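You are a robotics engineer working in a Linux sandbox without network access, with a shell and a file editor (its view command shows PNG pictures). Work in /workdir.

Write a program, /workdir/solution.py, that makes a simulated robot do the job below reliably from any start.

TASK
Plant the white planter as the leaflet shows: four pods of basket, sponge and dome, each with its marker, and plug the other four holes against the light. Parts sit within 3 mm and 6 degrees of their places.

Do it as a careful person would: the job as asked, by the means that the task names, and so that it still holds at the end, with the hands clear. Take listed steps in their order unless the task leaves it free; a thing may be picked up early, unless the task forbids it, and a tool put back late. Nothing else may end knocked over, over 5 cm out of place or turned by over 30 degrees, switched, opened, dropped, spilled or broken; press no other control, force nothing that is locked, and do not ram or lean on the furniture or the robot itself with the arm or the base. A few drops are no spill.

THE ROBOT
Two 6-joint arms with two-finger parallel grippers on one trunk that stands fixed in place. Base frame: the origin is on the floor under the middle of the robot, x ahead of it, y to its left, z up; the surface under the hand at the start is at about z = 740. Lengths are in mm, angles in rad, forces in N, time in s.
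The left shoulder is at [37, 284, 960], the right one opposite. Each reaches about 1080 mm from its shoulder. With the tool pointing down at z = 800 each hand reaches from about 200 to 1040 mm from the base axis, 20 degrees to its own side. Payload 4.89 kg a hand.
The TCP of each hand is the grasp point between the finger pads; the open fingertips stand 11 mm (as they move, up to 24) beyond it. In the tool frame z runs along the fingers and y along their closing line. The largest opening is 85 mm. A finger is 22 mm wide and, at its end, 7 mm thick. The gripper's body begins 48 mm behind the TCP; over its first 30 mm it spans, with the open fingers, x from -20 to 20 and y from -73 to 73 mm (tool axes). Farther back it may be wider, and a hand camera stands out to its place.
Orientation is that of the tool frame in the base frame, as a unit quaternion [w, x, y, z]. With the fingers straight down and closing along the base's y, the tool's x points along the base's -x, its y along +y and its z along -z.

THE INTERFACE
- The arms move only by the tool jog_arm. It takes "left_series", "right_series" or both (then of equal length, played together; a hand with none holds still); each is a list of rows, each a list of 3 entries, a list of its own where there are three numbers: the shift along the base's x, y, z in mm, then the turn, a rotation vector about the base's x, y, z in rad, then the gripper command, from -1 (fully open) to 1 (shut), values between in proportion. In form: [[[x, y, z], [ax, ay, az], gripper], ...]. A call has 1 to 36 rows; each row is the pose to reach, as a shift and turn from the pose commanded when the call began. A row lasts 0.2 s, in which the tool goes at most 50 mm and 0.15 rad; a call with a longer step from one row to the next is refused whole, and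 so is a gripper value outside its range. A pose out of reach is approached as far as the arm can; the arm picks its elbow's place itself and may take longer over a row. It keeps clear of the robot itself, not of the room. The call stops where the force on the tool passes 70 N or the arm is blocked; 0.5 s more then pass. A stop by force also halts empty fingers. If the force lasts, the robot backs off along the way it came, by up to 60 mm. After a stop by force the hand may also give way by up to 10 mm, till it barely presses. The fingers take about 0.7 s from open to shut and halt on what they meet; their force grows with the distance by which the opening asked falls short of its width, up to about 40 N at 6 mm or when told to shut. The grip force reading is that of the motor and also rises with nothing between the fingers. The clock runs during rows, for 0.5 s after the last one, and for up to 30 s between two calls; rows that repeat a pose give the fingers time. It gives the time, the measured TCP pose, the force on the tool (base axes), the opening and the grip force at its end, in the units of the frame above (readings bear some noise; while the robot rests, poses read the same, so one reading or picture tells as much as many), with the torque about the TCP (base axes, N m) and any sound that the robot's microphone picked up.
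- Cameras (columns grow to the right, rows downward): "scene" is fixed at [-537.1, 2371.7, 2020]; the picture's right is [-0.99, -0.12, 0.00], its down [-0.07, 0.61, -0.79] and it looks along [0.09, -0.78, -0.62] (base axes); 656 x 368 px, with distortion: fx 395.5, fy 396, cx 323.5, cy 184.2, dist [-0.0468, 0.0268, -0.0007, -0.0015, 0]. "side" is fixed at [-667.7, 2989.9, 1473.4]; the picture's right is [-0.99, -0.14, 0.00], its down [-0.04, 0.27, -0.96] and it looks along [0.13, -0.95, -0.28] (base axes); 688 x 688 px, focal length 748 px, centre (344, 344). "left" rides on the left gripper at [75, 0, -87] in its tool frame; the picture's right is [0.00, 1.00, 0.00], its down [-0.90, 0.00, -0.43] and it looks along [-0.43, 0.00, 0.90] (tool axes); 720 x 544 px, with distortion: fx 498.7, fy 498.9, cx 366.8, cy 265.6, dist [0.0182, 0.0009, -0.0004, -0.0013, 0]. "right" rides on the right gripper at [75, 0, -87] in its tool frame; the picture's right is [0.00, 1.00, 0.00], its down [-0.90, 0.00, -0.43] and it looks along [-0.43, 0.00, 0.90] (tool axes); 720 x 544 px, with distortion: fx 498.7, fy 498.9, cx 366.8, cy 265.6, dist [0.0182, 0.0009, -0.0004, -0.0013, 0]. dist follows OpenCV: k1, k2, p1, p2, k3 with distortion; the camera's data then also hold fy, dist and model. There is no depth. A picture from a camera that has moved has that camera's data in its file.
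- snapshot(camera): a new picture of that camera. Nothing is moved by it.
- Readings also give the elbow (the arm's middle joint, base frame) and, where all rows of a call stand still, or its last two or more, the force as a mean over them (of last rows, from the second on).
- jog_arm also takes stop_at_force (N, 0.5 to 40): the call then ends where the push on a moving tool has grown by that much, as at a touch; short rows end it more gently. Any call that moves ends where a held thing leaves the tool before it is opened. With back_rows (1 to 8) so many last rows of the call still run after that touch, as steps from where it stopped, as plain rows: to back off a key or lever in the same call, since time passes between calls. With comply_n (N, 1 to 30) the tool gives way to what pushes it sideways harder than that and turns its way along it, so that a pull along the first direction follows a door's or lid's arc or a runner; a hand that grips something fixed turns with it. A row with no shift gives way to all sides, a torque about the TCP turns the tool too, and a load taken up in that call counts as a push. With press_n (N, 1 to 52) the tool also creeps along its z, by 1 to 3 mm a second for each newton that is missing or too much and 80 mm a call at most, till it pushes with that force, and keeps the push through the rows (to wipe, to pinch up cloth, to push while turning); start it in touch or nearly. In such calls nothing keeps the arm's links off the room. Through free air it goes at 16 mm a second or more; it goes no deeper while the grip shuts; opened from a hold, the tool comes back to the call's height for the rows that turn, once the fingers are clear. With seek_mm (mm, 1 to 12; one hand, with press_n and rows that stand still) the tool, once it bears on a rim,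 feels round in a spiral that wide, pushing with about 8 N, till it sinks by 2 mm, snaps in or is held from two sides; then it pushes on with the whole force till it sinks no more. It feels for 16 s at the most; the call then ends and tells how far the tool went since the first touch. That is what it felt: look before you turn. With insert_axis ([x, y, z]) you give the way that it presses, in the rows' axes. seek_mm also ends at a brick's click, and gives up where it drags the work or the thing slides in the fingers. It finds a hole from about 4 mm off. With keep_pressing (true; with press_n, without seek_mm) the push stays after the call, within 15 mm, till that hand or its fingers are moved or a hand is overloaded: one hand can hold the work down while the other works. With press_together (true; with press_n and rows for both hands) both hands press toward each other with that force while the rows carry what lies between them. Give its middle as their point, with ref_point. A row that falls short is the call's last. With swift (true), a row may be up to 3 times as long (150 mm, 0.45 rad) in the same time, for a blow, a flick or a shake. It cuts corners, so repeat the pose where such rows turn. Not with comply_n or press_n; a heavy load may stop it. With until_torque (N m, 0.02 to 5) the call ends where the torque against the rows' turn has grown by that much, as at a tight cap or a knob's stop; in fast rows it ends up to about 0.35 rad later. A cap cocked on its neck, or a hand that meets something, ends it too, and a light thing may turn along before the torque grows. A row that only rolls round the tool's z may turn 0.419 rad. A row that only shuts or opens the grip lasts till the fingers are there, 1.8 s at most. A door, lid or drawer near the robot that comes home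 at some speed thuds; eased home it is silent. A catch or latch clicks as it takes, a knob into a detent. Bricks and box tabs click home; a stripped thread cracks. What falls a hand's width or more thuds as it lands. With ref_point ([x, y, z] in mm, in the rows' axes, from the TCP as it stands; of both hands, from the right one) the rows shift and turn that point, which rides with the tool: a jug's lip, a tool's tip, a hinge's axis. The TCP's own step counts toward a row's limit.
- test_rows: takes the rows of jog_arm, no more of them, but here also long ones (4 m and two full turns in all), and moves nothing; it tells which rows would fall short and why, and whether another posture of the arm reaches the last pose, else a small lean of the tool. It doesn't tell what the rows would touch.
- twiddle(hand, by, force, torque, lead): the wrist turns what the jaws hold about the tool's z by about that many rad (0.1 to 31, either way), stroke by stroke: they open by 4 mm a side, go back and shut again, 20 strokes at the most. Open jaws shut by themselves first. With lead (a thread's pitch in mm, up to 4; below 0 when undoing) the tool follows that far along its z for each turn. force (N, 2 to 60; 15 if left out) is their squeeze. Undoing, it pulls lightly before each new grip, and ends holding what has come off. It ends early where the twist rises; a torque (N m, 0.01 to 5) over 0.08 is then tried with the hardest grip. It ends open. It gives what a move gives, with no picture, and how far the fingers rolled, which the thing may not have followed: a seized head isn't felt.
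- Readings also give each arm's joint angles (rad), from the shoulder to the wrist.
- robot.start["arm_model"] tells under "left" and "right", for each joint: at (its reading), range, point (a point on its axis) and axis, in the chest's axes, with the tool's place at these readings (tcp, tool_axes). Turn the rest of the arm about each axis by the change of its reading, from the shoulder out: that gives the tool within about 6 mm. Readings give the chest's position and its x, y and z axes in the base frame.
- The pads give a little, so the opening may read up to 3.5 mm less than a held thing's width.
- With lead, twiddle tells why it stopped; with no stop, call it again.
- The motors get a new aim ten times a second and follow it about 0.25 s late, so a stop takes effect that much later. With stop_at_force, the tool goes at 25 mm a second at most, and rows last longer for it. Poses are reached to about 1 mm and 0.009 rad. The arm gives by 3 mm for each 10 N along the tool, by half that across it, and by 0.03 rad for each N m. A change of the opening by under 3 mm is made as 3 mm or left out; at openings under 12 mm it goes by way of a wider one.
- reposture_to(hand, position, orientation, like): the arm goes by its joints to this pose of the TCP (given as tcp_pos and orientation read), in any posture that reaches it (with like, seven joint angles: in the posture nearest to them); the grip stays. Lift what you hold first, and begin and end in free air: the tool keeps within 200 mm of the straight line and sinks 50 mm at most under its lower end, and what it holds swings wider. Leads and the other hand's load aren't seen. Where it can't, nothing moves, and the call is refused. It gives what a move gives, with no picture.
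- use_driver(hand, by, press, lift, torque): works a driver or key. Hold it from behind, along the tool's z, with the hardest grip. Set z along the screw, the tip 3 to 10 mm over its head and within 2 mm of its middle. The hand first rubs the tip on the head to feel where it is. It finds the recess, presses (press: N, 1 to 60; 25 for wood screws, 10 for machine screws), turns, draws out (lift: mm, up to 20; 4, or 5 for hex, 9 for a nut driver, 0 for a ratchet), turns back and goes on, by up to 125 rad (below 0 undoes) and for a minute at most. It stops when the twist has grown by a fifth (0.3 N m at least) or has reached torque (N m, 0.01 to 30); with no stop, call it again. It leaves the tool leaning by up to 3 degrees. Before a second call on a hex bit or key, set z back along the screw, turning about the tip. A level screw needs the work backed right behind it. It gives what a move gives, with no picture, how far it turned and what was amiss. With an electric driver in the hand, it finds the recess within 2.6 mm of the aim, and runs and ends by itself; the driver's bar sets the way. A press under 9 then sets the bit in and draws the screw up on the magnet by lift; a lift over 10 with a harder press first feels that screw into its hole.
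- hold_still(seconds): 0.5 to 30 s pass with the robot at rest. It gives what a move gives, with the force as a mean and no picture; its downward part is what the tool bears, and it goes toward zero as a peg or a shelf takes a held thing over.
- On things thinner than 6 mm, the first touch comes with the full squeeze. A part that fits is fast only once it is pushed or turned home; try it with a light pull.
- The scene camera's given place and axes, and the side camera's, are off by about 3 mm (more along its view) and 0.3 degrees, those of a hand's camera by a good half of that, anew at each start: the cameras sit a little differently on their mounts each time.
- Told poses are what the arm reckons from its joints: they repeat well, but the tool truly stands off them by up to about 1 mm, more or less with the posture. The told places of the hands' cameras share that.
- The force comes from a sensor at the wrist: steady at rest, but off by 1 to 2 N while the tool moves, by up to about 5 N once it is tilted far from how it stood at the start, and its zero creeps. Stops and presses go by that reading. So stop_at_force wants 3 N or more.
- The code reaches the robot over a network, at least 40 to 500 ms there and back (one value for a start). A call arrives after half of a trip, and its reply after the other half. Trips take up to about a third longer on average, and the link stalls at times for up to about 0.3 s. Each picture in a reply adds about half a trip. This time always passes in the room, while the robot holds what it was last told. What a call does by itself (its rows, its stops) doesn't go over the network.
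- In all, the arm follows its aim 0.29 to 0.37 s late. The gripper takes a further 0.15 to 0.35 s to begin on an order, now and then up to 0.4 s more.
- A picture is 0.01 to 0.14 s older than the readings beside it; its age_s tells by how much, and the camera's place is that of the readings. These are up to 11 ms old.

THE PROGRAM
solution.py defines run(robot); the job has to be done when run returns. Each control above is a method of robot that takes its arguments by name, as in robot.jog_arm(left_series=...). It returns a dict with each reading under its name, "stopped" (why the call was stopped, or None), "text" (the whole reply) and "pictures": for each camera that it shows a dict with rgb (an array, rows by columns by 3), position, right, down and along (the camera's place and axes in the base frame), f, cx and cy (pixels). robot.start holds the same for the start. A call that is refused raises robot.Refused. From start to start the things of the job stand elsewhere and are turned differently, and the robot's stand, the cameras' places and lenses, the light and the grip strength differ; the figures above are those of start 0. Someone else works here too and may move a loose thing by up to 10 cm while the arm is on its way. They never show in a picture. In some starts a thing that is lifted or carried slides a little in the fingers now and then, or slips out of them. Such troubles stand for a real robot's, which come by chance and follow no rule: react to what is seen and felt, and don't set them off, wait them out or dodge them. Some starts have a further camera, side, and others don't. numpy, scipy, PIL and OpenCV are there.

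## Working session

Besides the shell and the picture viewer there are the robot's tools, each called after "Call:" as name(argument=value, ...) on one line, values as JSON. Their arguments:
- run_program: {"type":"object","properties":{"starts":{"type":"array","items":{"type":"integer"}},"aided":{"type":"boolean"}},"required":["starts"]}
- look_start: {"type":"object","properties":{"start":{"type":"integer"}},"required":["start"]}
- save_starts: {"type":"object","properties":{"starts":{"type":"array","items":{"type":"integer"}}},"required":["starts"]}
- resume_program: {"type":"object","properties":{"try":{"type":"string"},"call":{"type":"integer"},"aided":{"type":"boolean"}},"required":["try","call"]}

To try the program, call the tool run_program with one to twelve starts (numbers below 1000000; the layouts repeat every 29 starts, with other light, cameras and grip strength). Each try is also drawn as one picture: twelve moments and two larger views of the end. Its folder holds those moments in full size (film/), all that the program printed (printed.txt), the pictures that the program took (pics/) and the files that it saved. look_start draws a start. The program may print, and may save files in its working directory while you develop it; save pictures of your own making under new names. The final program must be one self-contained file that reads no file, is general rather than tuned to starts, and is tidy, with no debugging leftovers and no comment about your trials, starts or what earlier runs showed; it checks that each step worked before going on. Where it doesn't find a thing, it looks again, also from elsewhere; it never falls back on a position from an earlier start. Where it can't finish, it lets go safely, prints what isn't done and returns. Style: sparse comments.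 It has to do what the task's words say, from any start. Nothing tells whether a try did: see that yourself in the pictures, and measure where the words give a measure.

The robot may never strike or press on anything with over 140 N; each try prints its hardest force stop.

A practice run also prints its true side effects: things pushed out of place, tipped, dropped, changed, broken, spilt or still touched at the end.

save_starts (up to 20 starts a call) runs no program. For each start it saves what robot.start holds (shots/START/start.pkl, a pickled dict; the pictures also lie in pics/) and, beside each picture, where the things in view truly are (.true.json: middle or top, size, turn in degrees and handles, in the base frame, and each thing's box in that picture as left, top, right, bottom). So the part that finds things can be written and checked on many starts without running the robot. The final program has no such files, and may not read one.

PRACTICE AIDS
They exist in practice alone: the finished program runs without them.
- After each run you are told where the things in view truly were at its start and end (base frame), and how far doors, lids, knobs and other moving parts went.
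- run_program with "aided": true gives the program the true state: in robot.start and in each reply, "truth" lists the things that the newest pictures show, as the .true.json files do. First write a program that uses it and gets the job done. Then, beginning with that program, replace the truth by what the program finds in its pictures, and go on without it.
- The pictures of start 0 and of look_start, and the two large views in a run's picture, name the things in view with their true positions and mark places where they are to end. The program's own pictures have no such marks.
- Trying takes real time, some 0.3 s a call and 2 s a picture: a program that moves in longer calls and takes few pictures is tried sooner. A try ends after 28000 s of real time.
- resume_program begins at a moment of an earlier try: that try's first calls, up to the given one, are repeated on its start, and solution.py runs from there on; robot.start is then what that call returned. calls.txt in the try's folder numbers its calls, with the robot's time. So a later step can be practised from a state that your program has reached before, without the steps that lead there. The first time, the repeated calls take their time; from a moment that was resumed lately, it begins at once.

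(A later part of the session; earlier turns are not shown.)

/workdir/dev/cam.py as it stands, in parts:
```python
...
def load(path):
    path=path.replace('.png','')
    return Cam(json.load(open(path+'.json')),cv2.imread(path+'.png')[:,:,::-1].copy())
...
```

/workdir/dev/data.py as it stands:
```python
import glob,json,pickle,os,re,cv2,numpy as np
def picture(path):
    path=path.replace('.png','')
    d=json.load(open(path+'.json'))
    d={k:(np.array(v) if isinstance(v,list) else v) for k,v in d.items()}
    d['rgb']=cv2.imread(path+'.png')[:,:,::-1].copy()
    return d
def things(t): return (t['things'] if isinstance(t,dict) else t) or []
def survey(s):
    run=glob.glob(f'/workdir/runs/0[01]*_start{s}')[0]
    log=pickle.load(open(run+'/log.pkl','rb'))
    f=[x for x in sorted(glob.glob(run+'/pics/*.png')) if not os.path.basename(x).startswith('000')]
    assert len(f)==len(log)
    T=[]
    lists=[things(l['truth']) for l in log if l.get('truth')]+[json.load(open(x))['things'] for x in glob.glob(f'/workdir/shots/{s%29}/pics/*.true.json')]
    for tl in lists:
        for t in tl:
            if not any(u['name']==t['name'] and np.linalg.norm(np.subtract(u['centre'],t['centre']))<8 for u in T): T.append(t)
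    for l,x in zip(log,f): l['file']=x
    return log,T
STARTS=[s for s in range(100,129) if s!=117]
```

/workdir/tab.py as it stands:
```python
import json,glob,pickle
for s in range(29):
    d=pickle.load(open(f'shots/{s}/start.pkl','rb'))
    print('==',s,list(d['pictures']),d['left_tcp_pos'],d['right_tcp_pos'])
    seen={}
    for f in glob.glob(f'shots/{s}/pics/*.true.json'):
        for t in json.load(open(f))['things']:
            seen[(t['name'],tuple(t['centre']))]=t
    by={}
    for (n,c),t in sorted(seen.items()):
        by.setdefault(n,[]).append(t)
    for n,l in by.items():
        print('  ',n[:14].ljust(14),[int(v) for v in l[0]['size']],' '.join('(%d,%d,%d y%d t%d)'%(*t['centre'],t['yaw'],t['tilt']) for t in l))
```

View /workdir/pics/a.png

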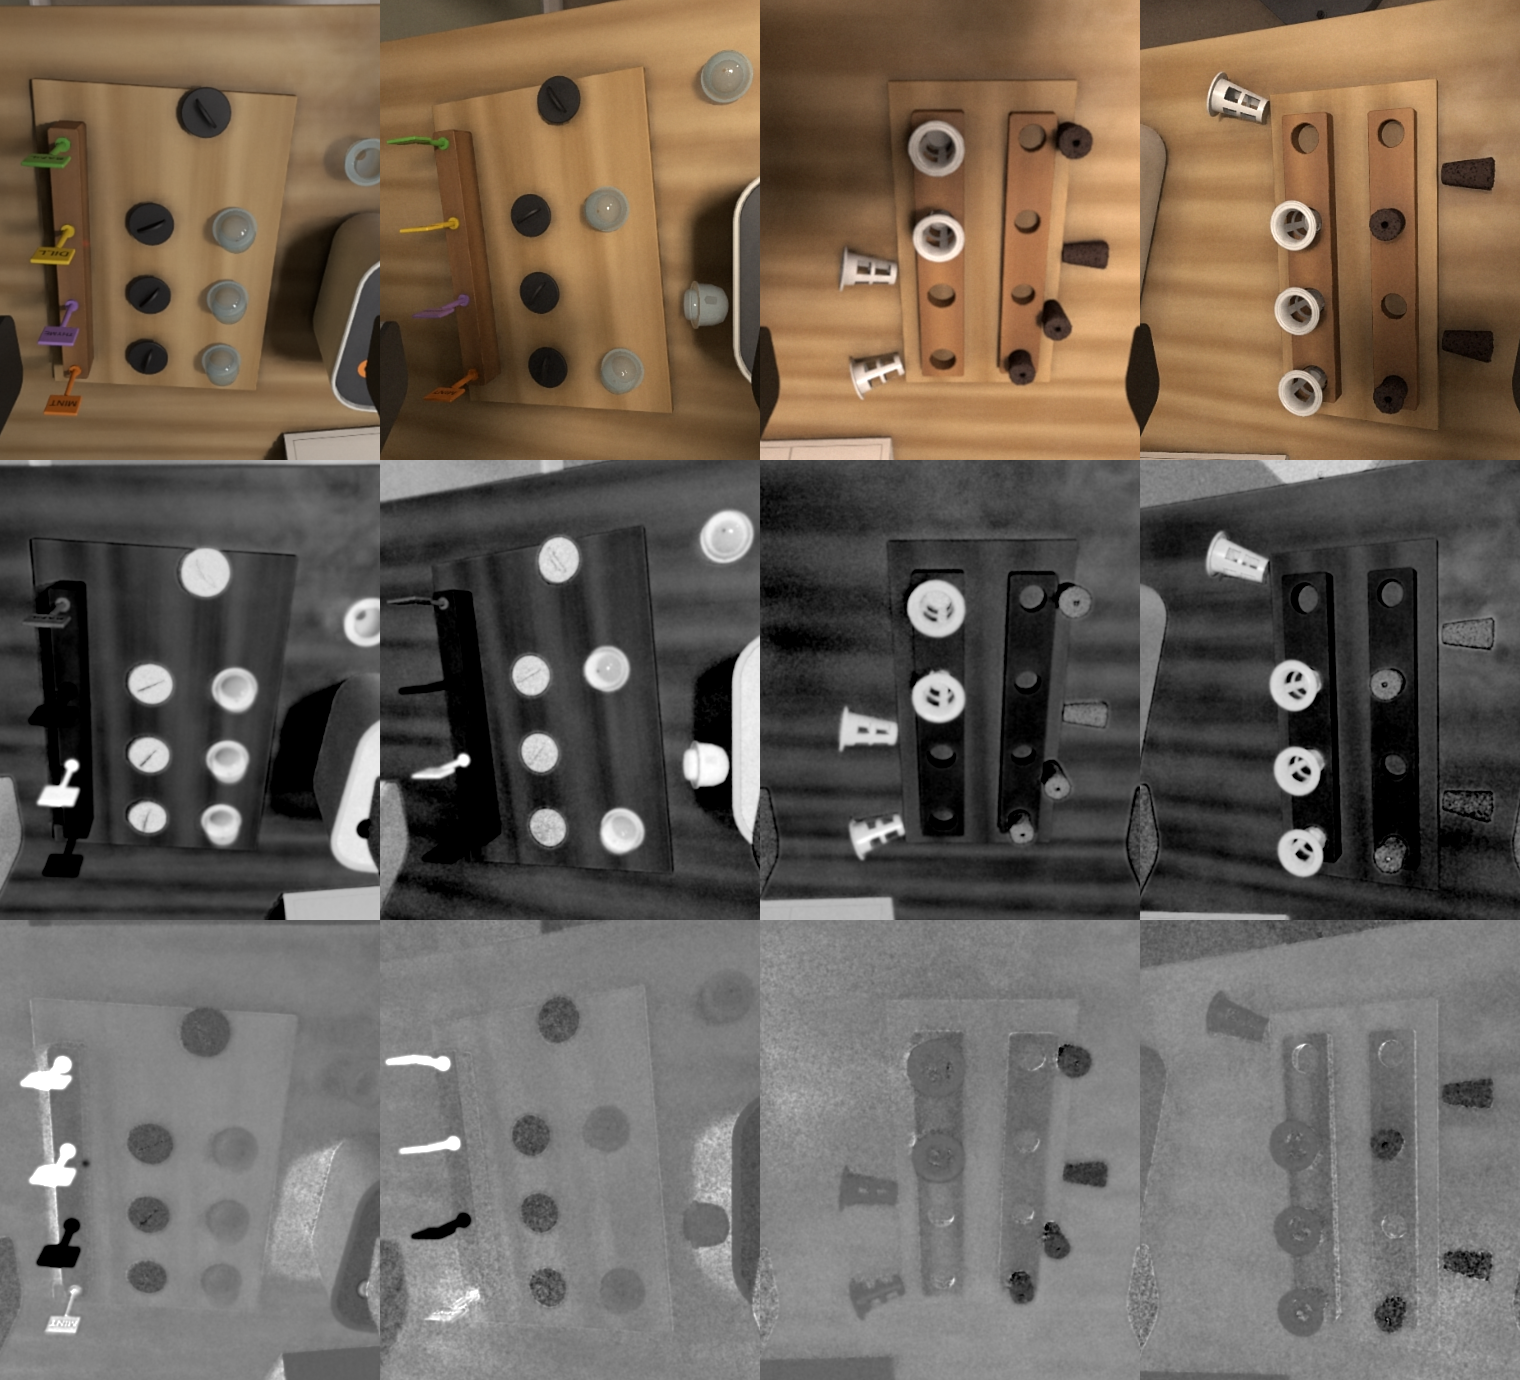

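```bash
cd /workdir
cd dev; python3 -c "
from data import *
S=set()
for f in glob.glob('../shots/*/pics/000_left.json')+glob.glob('../runs/01*/pics/000_right.json'):
    d=json.load(open(f)); S.add((cv2.imread(f[:-4]+'png').shape,d.get('model'),round(d['f']/10)*10,round(d['dist'][0],2) if 'dist' in d else None))
print(sorted(S))
for s in STARTS[:12]:
    log,T=survey(s); o=[]
    for l in log[:6]:
        b=picture(l['file'])['rgb'][:340,200:520].astype(float)+4
        o.append('%.2f/%.2f/%d'%(np.median(np.log(b[...,0]/b[...,2])),np.median(np.log(b[...,1]**2/b[...,2]/b[...,0])),np.median(b[...,1])))
    print(s,*o)
"
```

```text
[((544, 720, 3), 'radial', 500, 0.02)]
100 0.58/0.08/101 0.58/0.09/92 0.58/0.09/106 0.59/0.09/94 0.56/0.08/89 0.56/0.08/91
101 0.55/0.10/122 0.57/0.11/124 0.57/0.10/134 0.58/0.11/134 0.55/0.10/121 0.54/0.09/135
102 0.60/0.12/89 0.70/0.15/82 0.69/0.15/96 0.70/0.15/94 0.65/0.13/89 0.18/0.03/70
103 0.40/0.04/131 0.59/0.09/123 0.60/0.09/136 0.61/0.10/128 0.57/0.08/130 0.09/-0.03/105
104 0.28/0.04/106 0.53/0.11/102 0.52/0.10/114 0.53/0.11/108 0.48/0.09/112 0.01/-0.02/87
105 0.61/0.06/79 0.64/0.08/82 0.65/0.08/89 0.65/0.09/91 0.62/0.07/90 0.60/0.06/99
106 0.55/0.10/101 0.57/0.10/87 0.55/0.10/116 0.57/0.11/106 0.52/0.09/104 0.52/0.09/108
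107 0.54/0.12/107 0.55/0.12/82 0.54/0.12/96 0.55/0.12/105 0.50/0.11/92 0.50/0.10/110
108 0.27/0.05/98 0.52/0.12/102 0.52/0.11/111 0.53/0.12/105 0.48/0.10/105 0.00/-0.01/78
109 0.53/0.08/86 0.59/0.11/104 0.59/0.10/110 0.60/0.12/90 0.56/0.09/96 0.07/-0.01/80
110 0.51/0.06/108 0.63/0.10/105 0.63/0.10/106 0.63/0.10/104 0.60/0.08/106 0.13/-0.01/92
111 0.34/0.03/90 0.60/0.09/94 0.59/0.08/107 0.60/0.09/99 0.56/0.07/101 0.09/-0.02/79
```

```bash
cd /workdir && ls && cat src/a_base.py src/b_arm.py
```

```text
dev
pics
runs
shots
solution.py
src
start0
tab.py
"""Plants the white planter as its leaflet shows: baskets, sponges, domes, plugs, markers."""
from collections import namedtuple

import cv2
import numpy as np
from scipy import ndimage
from scipy.spatial.transform import Rotation

X, Y, Z = np.eye(3)
TABLE = 740.0


def unit(v):
    v = np.asarray(v, float)
    return v / np.maximum(np.linalg.norm(v, axis=-1, keepdims=True), 1e-9)


def norm(v):
    return float(np.linalg.norm(v))


def turn(axis, degrees):
    return Rotation.from_rotvec(unit(axis) * np.radians(degrees)).as_matrix()


def heading(degrees):
    return np.array([np.cos(np.radians(degrees)), np.sin(np.radians(degrees)), 0.0])


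def leaning(azimuth, tilt):
    """The direction that leans by tilt from straight up, toward azimuth."""
    return heading(azimuth) * np.sin(np.radians(tilt)) + Z * np.cos(np.radians(tilt))


def angle(a, b):
    return float(np.degrees(np.arccos(np.clip(unit(a) @ unit(b), -1, 1))))


def across(axis):
    """Two unit vectors square to axis and to each other."""
    u = unit(np.cross(Y if abs(axis[1]) < 0.9 else X, axis))
    return u, np.cross(axis, u)


def tool_axes(z, y):
    z = unit(z)
    y = unit(y - z * (y @ z))
    return np.column_stack([np.cross(y, z), y, z])


def upright_tool(yaw=0.0):
    return tool_axes(-Z, heading(yaw + 90))


def circle(n):
    t = np.arange(n) * 2 * np.pi / n
    return np.column_stack([np.cos(t), np.sin(t), np.zeros(n)])


# ---------------------------------------------------------------- arms

Posture = namedtuple("Posture", "reach twist side bend wrist shoulder elbow")


def finger_reach(opening):
    """How far the fingertips stand beyond the TCP."""
    return float(np.sqrt(57.15 ** 2 - (opening / 2 - 4.9) ** 2) - 32.3)


class Blocked(Exception):
    """A move through what should be free air fell short."""


class Arm:
    UPPER, FORE, OFFSET, WRIST, HAND = 425.0, 392.0, 134.0, 100.0, 242.0
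    MAX_TWIST = 165.0

    def __init__(self, robot, name):
        self.robot, self.name = robot, name
        self.sign = 1 if name == "left" else -1
        start = robot.start
        self.base = np.add(start["chest position"], start["arm_model"][name]["point"][0])
        self.read(start)
        self.p, self.R, self.asked = self.at, self.axes, 85.0
        picture = start["pictures"][name]
        self.camera_at = self.axes.T @ (picture["position"] - self.at)
        self.camera_axes = np.array([picture[k] for k in ("right", "down", "along")]) @ self.axes
        self.mount_error = np.zeros(6)

    def read(self, reply):
        w, x, y, z = reply[self.name + "_orientation"]
        self.at = np.array(reply[self.name + "_tcp_pos"], float)
        self.axes = Rotation.from_quat([x, y, z, w]).as_matrix()
        self.opening = reply[self.name + "_grip_width"]
        self.squeeze = reply[self.name + "_gripper_force"]
        self.force = np.array(reply[self.name + "_force"], float)

    def wrist_axes(self, p, z):
        wrist = p - self.HAND * z
        d = wrist - self.base
        swing = np.arcsin(np.clip(self.sign * self.OFFSET / np.hypot(d[0], d[1]), -1, 1))
        side = heading(np.degrees(np.arctan2(d[1], d[0]) + swing) + 90)
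        return wrist, side, unit(np.cross(z, side))

    def posture(self, p, R):
        """Where the links lie with the tool at this pose, elbow up."""
        z = R[:, 2]
        wrist, side, bend = self.wrist_axes(p, z)
        twist = np.degrees(np.arctan2(R[:, 0] @ np.cross(z, bend), -R[:, 0] @ bend))
        span = wrist - self.WRIST * bend + self.sign * self.OFFSET * side - self.base
        reach = norm(span)
        along = min((self.UPPER ** 2 - self.FORE ** 2 + reach ** 2) / (2 * reach), self.UPPER)
        rise = np.sqrt(self.UPPER ** 2 - along ** 2)
        elbow = self.base + span / reach * along + np.cross(span / reach, side) * rise
        return Posture(reach, twist, side, bend, wrist, self.base, elbow)

    def reaches(self, p, R):
        posture = self.posture(p, R)
        return (240 < posture.reach < 795 and abs(posture.twist) < self.MAX_TWIST
                and abs(posture.side @ R[:, 2]) < 0.94)

    def way(self, p0, R0, p1, R1, step=45.0):
        """Poses along a straight line, the wrist turning the way that its joints allow."""
        twist0, twist1 = self.posture(p0, R0).twist, self.posture(p1, R1).twist
        sweep = angle(R0[:, 2], R1[:, 2])
        same = norm(R1 - R0) < 0.05
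        n = int(max(norm(p1 - p0) / step, 0 if same else (abs(twist1 - twist0) + sweep) / 7.5)) + 1
        while True:
            poses = []
            for t in np.arange(1, n + 1) / n:
                p = p0 + t * (p1 - p0)
                z = unit((1 - t) * R0[:, 2] + t * R1[:, 2])
                bend = turn(-z, twist0 + t * (twist1 - twist0)) @ self.wrist_axes(p, z)[2]
                poses.append((p, R1 if same else tool_axes(z, np.cross(bend, z))))
            turns = np.array([R0] + [R for _, R in poses])
            if np.linalg.norm(np.diff(turns, axis=0), axis=(1, 2)).max() < 0.135 * np.sqrt(2):
                return poses
            n += max(1, n // 5)

    def play(self, poses, settle=1, **options):
        """Runs through these poses; gives the reason if the robot stopped before their end."""
        poses = list(poses) + [poses[-1]] * settle
        grip = float(np.clip(1 - self.asked / 42.5, -1, 1))
        while poses:
            rows = []
            for p, R in poses[:36]:
                rotation = Rotation.from_matrix(R @ self.R.T).as_rotvec()
                if norm(rotation) > 2.0:
                    break
                rows.append([(p - self.p).tolist(), rotation.tolist(), grip])
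            reply = self.robot.jog_arm(**{self.name + "_series": rows}, **options)
            self.read(reply)
            self.heard = reply["text"].partition("heard:")[2].partition("\n")[0]
            self.p, self.R = poses[len(rows) - 1]
            poses = poses[len(rows):]
            off = norm(self.at - self.p) > 6 or norm(self.axes - self.R) > 0.06
            if reply["stopped"] or (off and not poses):
                self.p, self.R = self.at, self.axes
                return reply["stopped"] or "fell short"
        self.p = (self.p + self.at) / 2
        self.R = Rotation.from_matrix(np.array([self.R, self.axes])).mean().as_matrix()
        return None

    def through(self, *goals, step=45.0, **options):
        poses, (p0, R0) = [], (self.p, self.R)
        for p1, R1 in goals:
            poses += self.way(p0, R0, p1, R1, step)
            p0, R0 = p1, R1
        return self.play(poses, **options)

    def viewpoint(self, target, toward_camera, distance, yaw=0.0, above=0.0):
        """The tool pose that has the target so many degrees above the picture's middle."""
        sight = -unit(toward_camera)
        right = unit(heading(yaw + 90) - sight * (sight @ heading(yaw + 90)))
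        along = turn(right, -above) @ sight
        R = np.column_stack([right, np.cross(along, right), along]) @ self.camera_axes
        R = tool_axes(R[:, 2], R[:, 1])
        return target - sight * distance - R @ self.camera_at, R
```

```bash
cd /workdir && cat dev/cam.py dev/data.py dev/mont.py dev/e_survey.py; ls dev runs | head -100
```

```text
import numpy as np, json, cv2
class Cam:
    def __init__(s,d,rgb=None):
        s.p=np.array(d['position'],float)
        M=np.array([d['right'],d['down'],d['along']],float)
        u,_,vt=np.linalg.svd(M); s.R=u@vt
        s.K=np.array([[d['f'],0,d['cx']],[0,d.get('fy',d['f']),d['cy']],[0,0,1.]])
        s.D=np.array(d.get('dist',[0]*5),float); s.rgb=d.get('rgb',rgb)
    def proj(s,P):
        P=np.asarray(P,float); c=(P.reshape(-1,3)-s.p)@s.R.T
        return cv2.projectPoints(c,np.zeros(3),np.zeros(3),s.K,s.D)[0].reshape(P.shape[:-1]+(2,))
    def ray(s,uv):
        n=cv2.undistortPoints(np.asarray(uv,float).reshape(-1,1,2),s.K,s.D).reshape(-1,2)
        r=np.c_[n,np.ones(len(n))]@s.R
        return r/np.linalg.norm(r,axis=1)[:,None]
    def onz(s,uv,z):
        r=s.ray(uv); return s.p+r*((z-s.p[2])/r[:,2])[:,None]
def load(path):
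    path=path.replace('.png','')
    return Cam(json.load(open(path+'.json')),cv2.imread(path+'.png')[:,:,::-1].copy())
def tri(cams,uvs):
    A=np.zeros((3,3));b=np.zeros(3)
    for c,u in zip(cams,uvs):
        r=c.ray(u)[0];M=np.eye(3)-np.outer(r,r);A+=M;b+=M@c.p
    return np.linalg.solve(A,b)
import glob,json,pickle,os,re,cv2,numpy as np
def picture(path):
    path=path.replace('.png','')
    d=json.load(open(path+'.json'))
    d={k:(np.array(v) if isinstance(v,list) else v) for k,v in d.items()}
    d['rgb']=cv2.imread(path+'.png')[:,:,::-1].copy()
    return d
def things(t): return (t['things'] if isinstance(t,dict) else t) or []
def survey(s):
    run=glob.glob(f'/workdir/runs/0[01]*_start{s}')[0]
    log=pickle.load(open(run+'/log.pkl','rb'))
    f=[x for x in sorted(glob.glob(run+'/pics/*.png')) if not os.path.basename(x).startswith('000')]
    assert len(f)==len(log)
    T=[]
    lists=[things(l['truth']) for l in log if l.get('truth')]+[json.load(open(x))['things'] for x in glob.glob(f'/workdir/shots/{s%29}/pics/*.true.json')]
    for tl in lists:
        for t in tl:
            if not any(u['name']==t['name'] and np.linalg.norm(np.subtract(u['centre'],t['centre']))<8 for u in T): T.append(t)
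    for l,x in zip(log,f): l['file']=x
    return log,T
STARTS=[s for s in range(100,129) if s!=117]
import cv2,glob,sys,numpy as np
# usage: mont.py run cols scale [first last] [x0 y0 x1 y1]
run=glob.glob(f'/workdir/runs/{sys.argv[1]}*')[0]; cols=int(sys.argv[2]); sc=float(sys.argv[3])
f=[x for x in sorted(glob.glob(run+'/pics/*.png')) if not x.split('/')[-1].startswith('000')]
if len(sys.argv)>4:
    a=sys.argv[4]
    f=[f[int(i)] for i in a.split(',')] if ':' not in a else f[int(a.split(':')[0]):int(a.split(':')[1])]
box=[int(v) for v in sys.argv[5:9]] if len(sys.argv)>5 else [0,0,720,544]
im=[]
for x in f:
    a=cv2.imread(x)[box[1]:box[3],box[0]:box[2]]
    a=cv2.resize(a,None,fx=sc,fy=sc,interpolation=cv2.INTER_AREA if sc<1 else cv2.INTER_CUBIC)
    cv2.putText(a,x.split('/')[-1][:-4],(3,13),0,.45,(0,255,0),1); im.append(a)
while len(im)%cols: im.append(im[0]*0)
cv2.imwrite('/workdir/pics/m.png',np.vstack([np.hstack(im[i:i+cols]) for i in range(0,len(im),cols)]))
import pickle,time
def run(robot):
    L,R=Arm(robot,'left'),Arm(robot,'right')
    T=robot.start['truth']; T=T['things'] if isinstance(T,dict) else T
    g=lambda n:[np.array(t['centre']) for t in T if t['name']==n][0]
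    th=g('thyme marker'); pl=g('white planter'); pl[2]=832
    log=[]
    def shot(a,tag,p,Rm):
        po=a.posture(p,Rm)
        w1=po.wrist-100*po.bend+a.sign*127*po.side
        if not a.reaches(p,Rm) or w1[1]<th[1]-135: print('skip',tag,round(po.reach),w1.round()); return
        s=a.through((p,Rm))
        if s: print(tag,s)
        o=robot.snapshot(camera=a.name); pic=o['pictures'][a.name]
        log.append(dict(tag=tag,arm=a.name,at=a.at,axes=a.axes,opening=a.opening,pos=pic['position'],truth=o.get('truth')))
    for a,y in((R,-280),(L,230)):
        shot(a,'over0',*a.viewpoint(np.array([520,y,740.]),leaning(180,5),600,0,8))
        shot(a,'over1',*a.viewpoint(np.array([780,y,740.]),leaning(180,22),640,0,8))
        c=np.array([th[0]-50,th[1]+(110 if a is R else 650),760])
        for az,t in((180,25),(110,22),(0,8),(250,22 if a is L else 12)):
            shot(a,'side',*a.viewpoint(c,leaning(az,t),440))
        for yaw,t,d in((-80,20,330),(0,0,280),(80,20,330)):
            if a is R: a.through((np.array([600,-300,1100.]),upright_tool())) if yaw==-80 and 0 else None
            if yaw==-80:
                o=L if a is R else R
                o.through((np.array([450,380*o.sign,1150.]),upright_tool()))
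            shot(a,'cal',*a.viewpoint(pl,leaning(yaw+180,t),d,yaw,10))
        a.through((np.array([450,380*a.sign,1150.]),upright_tool()))
    pickle.dump(log,open('log.pkl','wb'))
dev:
cam.py
data.py
e.py
e_survey.py
exbase.py
explore0.py
mont.py
prof.py
t.py

runs:
002_start1
004_start0
005_start0
006_start0
007_start0
008_start0
009_start100
009_start101
010_start102
010_start103
010_start104
010_start105
010_start106
010_start107
010_start108
010_start109
010_start110
010_start111
010_start112
010_start113
011_start114
011_start115
011_start116
011_start117
011_start118
011_start119
011_start120
011_start121
011_start122
011_start123
011_start124
011_start125
012_start126
012_start127
012_start128
```

```bash
cd /workdir && python dev/mont.py 010_start104 4 0.5 && python tab.py | head -60; ls runs/010_start104 runs/010_start104/pics | head -60
```

```text
== 0 ['scene', 'right', 'left', 'side'] [521.0, 206.9, 1113.4] [636.1, -419.5, 1046.2]
   basil marker   [28, 11, 86] (551,-384,794 y-90 t0)
   dill marker    [28, 11, 86] (623,-384,794 y-90 t0)
   hole plug      [39, 39, 20] (529,-290,759 y65 t0) (623,-317,759 y-65 t0) (695,-317,759 y-40 t0)
   pod basket     [42, 40, 48] (514,239,773 y-110 t0) (632,217,773 y-109 t0) (702,213,773 y-102 t0)
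   pod dome       [39, 39, 32] (495,-172,756 y31 t0) (602,-252,765 y154 t0) (695,-244,765 y-90 t0)
   sown peat spon [25, 24, 38] (517,385,750 y177 t84) (690,382,750 y-22 t84) (695,326,768 y-90 t0)
   thyme marker   [28, 11, 86] (695,-384,794 y-90 t0)
   white planter  [315, 150, 95] (622,-27,787 y-92 t0)
== 1 ['scene', 'right', 'left', 'side'] [636.3, 206.3, 1041.1] [635.4, -314.5, 1035.9]
   hole plug      [39, 39, 20] (549,-334,759 y-41 t0) (621,-336,759 y-16 t0)
   mint marker    [28, 11, 86] (619,-403,794 y-91 t0)
   pod basket     [42, 40, 48] (359,188,755 y-42 t77) (473,251,773 y-90 t0) (545,251,773 y-90 t0) (617,251,773 y-90 t0)
   pod dome       [39, 39, 32] (479,-260,765 y-91 t0) (551,-233,765 y-69 t0) (623,-263,765 y-91 t0)
   sown peat spon [25, 24, 38] (449,360,768 y-55 t0) (488,382,750 y-157 t84) (545,326,768 y-90 t0) (617,326,768 y-90 t0)
   thyme marker   [28, 11, 86] (547,-401,794 y-91 t0)
   white planter  [315, 150, 95] (546,10,787 y-81 t0)
== 2 ['scene', 'right', 'left', 'side'] [556.2, 220.5, 1102.1] [607.5, -395.8, 1022.3]
   dome board     [210, 300, 39] (508,-312,759 y-86 t0)
   hole plug      [39, 39, 20] (545,-318,759 y-36 t0) (616,-313,759 y-11 t0)
   mint marker    [28, 11, 86] (621,-380,794 y-86 t0)
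   pod basket     [42, 40, 48] (398,217,773 y-112 t0) (473,251,773 y-90 t0) (550,285,773 y76 t0) (617,251,773 y-90 t0)
   pod dome       [39, 39, 32] (540,-245,765 y-86 t0) (611,-240,765 y-86 t0)
   sown peat spon [25, 24, 38] (370,308,768 y-43 t0) (473,326,768 y-90 t0) (538,386,750 y19 t84) (617,326,768 y-90 t0)
   thyme marker   [28, 11, 86] (549,-384,794 y-86 t0)
   white planter  [315, 150, 95] (505,-2,787 y-65 t0)
== 3 ['scene', 'right', 'left', 'side'] [616.9, 223.4, 1094.7] [581.6, -264.2, 1089.4]
   basil marker   [28, 11, 86] (601,-384,794 y-90 t0)
   dill marker    [28, 11, 86] (673,-384,794 y-90 t0)
   hole plug      [39, 39, 20] (544,-309,751 y-63 t5) (673,-317,759 y-65 t0) (745,-317,759 y-40 t0)
   pod basket     [42, 40, 48] (517,259,752 y70 t84) (673,251,773 y-90 t0) (745,251,773 y-90 t0)
   pod dome       [39, 39, 32] (568,-119,757 y-170 t110) (644,-249,765 y-64 t0) (745,-244,765 y-90 t0)
   sown peat spon [25, 24, 38] (582,286,768 y-5 t0) (646,356,768 y-56 t0) (745,326,768 y-90 t0)
   thyme marker   [28, 11, 86] (745,-384,794 y-90 t0)
   white planter  [315, 150, 95] (717,-12,787 y103 t0)
== 4 ['scene', 'right', 'left', 'side'] [651.1, 267.2, 1029.8] [607.4, -274.8, 1105.2]
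   dill marker    [28, 11, 86] (573,-384,794 y-90 t0)
   hole plug      [39, 39, 20] (501,-317,759 y-90 t0) (564,-284,759 y-88 t0) (641,-285,759 y-117 t0)
   pod basket     [42, 40, 48] (468,247,773 y24 t0) (573,251,773 y-90 t0) (645,251,773 y-90 t0) (730,172,764 y-138 t0)
   pod dome       [39, 39, 32] (437,-223,756 y63 t0) (551,-188,760 y110 t36) (604,-189,759 y172 t26)
   sown peat spon [25, 24, 38] (519,360,768 y-4 t0) (573,326,768 y-90 t0) (645,326,768 y-90 t0)
   thyme marker   [28, 11, 86] (645,-384,794 y-90 t0)
   white planter  [315, 150, 95] (592,8,787 y9 t0)
== 5 ['scene', 'right', 'left', 'side'] [535.4, 166.4, 1115.4] [652.1, -296.3, 1056.9]
   basil marker   [28, 11, 86] (551,-384,794 y-90 t0)
   dill marker    [28, 11, 86] (623,-384,794 y-90 t0)
   hole plug      [39, 39, 20] (536,-311,759 y66 t0) (623,-317,759 y-65 t0) (695,-317,759 y-40 t0)
   pod basket     [42, 40, 48] (514,182,755 y-32 t77) (623,245,773 y-91 t0) (695,244,773 y-91 t0) (767,243,773 y-91 t0)
   pod dome       [39, 39, 32] (614,-212,765 y-156 t0) (702,-189,759 y-13 t27)
   sown peat spon [25, 24, 38] (588,380,750 y-179 t84) (625,320,768 y-91 t0) (729,378,750 y-3 t84)
   thyme marker   [28, 11, 86] (695,-384,794 y-90 t0)
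   white planter  [315, 150, 95] (656,-23,787 y-19 t0)
== 6 ['scene', 'right', 'left', 'side'] [572.0, 159.8, 1092.0] [505.8, -241.2, 1122.5]
   basil marker   [28, 11, 86] (441,-370,794 y-95 t0)
   dill marker    [28, 11, 86] (512,-376,794 y-95 t0)
   hole plug      [39, 39, 20] (415,-293,759 y-28 t0) (518,-309,759 y-70 t0) (590,-315,759 y-45 t0)
   pod basket     [42, 40, 48] (451,251,773 y-90 t0) (523,251,773 y-90 t0) (595,251,773 y-90 t0)
   pod dome       [39, 39, 32] (452,-230,765 y-95 t0) (524,-236,765 y-95 t0) (618,-184,756 y95 t0)
   sown peat spon [25, 24, 38] (451,326,768 y-90 t0) (490,390,750 y-173 t84) (589,382,750 y1 t84)
   thyme marker   [28, 11, 86] (584,-382,794 y-95 t0)
runs/010_start104:
calls.txt
film
film.png
log.pkl
pics
printed.txt
solution.py

runs/010_start104/pics:
000_left.json
000_left.png
000_right.json
000_right.png
000_scene.json
000_scene.png
000_side.json
000_side.png
002_right.json
002_right.png
004_right.json
004_right.png
007_right.json
007_right.png
009_right.json
009_right.png
012_right.json
012_right.png
016_right.json
016_right.png
020_right.json
020_right.png
024_left.json
024_left.png
026_left.json
026_left.png
028_left.json
028_left.png
031_left.json
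031_left.png
033_left.json
033_left.png
037_left.json
037_left.pngTraceback (most recent call last):
  File "/workdir/tab.py", line 13, in <module>
    print('  ',n[:14].ljust(14),[int(v) for v in l[0]['size']],' '.join('(%d,%d,%d y%d t%d)'%(*t['centre'],t['yaw'],t['tilt']) for t in l))
    ~~~~~^^^^^^^^^^^^^^^^^^^^^^^^^^^^^^^^^^^^^^^^^^^^^^^^^^^^^^^^^^^^^^^^^^^^^^^^^^^^^^^^^^^^^^^^^^^^^^^^^^^^^^^^^^^^^^^^^^^^^^^^^^^^^^^^^^
BrokenPipeError: [Errno 32] Broken pipe
```

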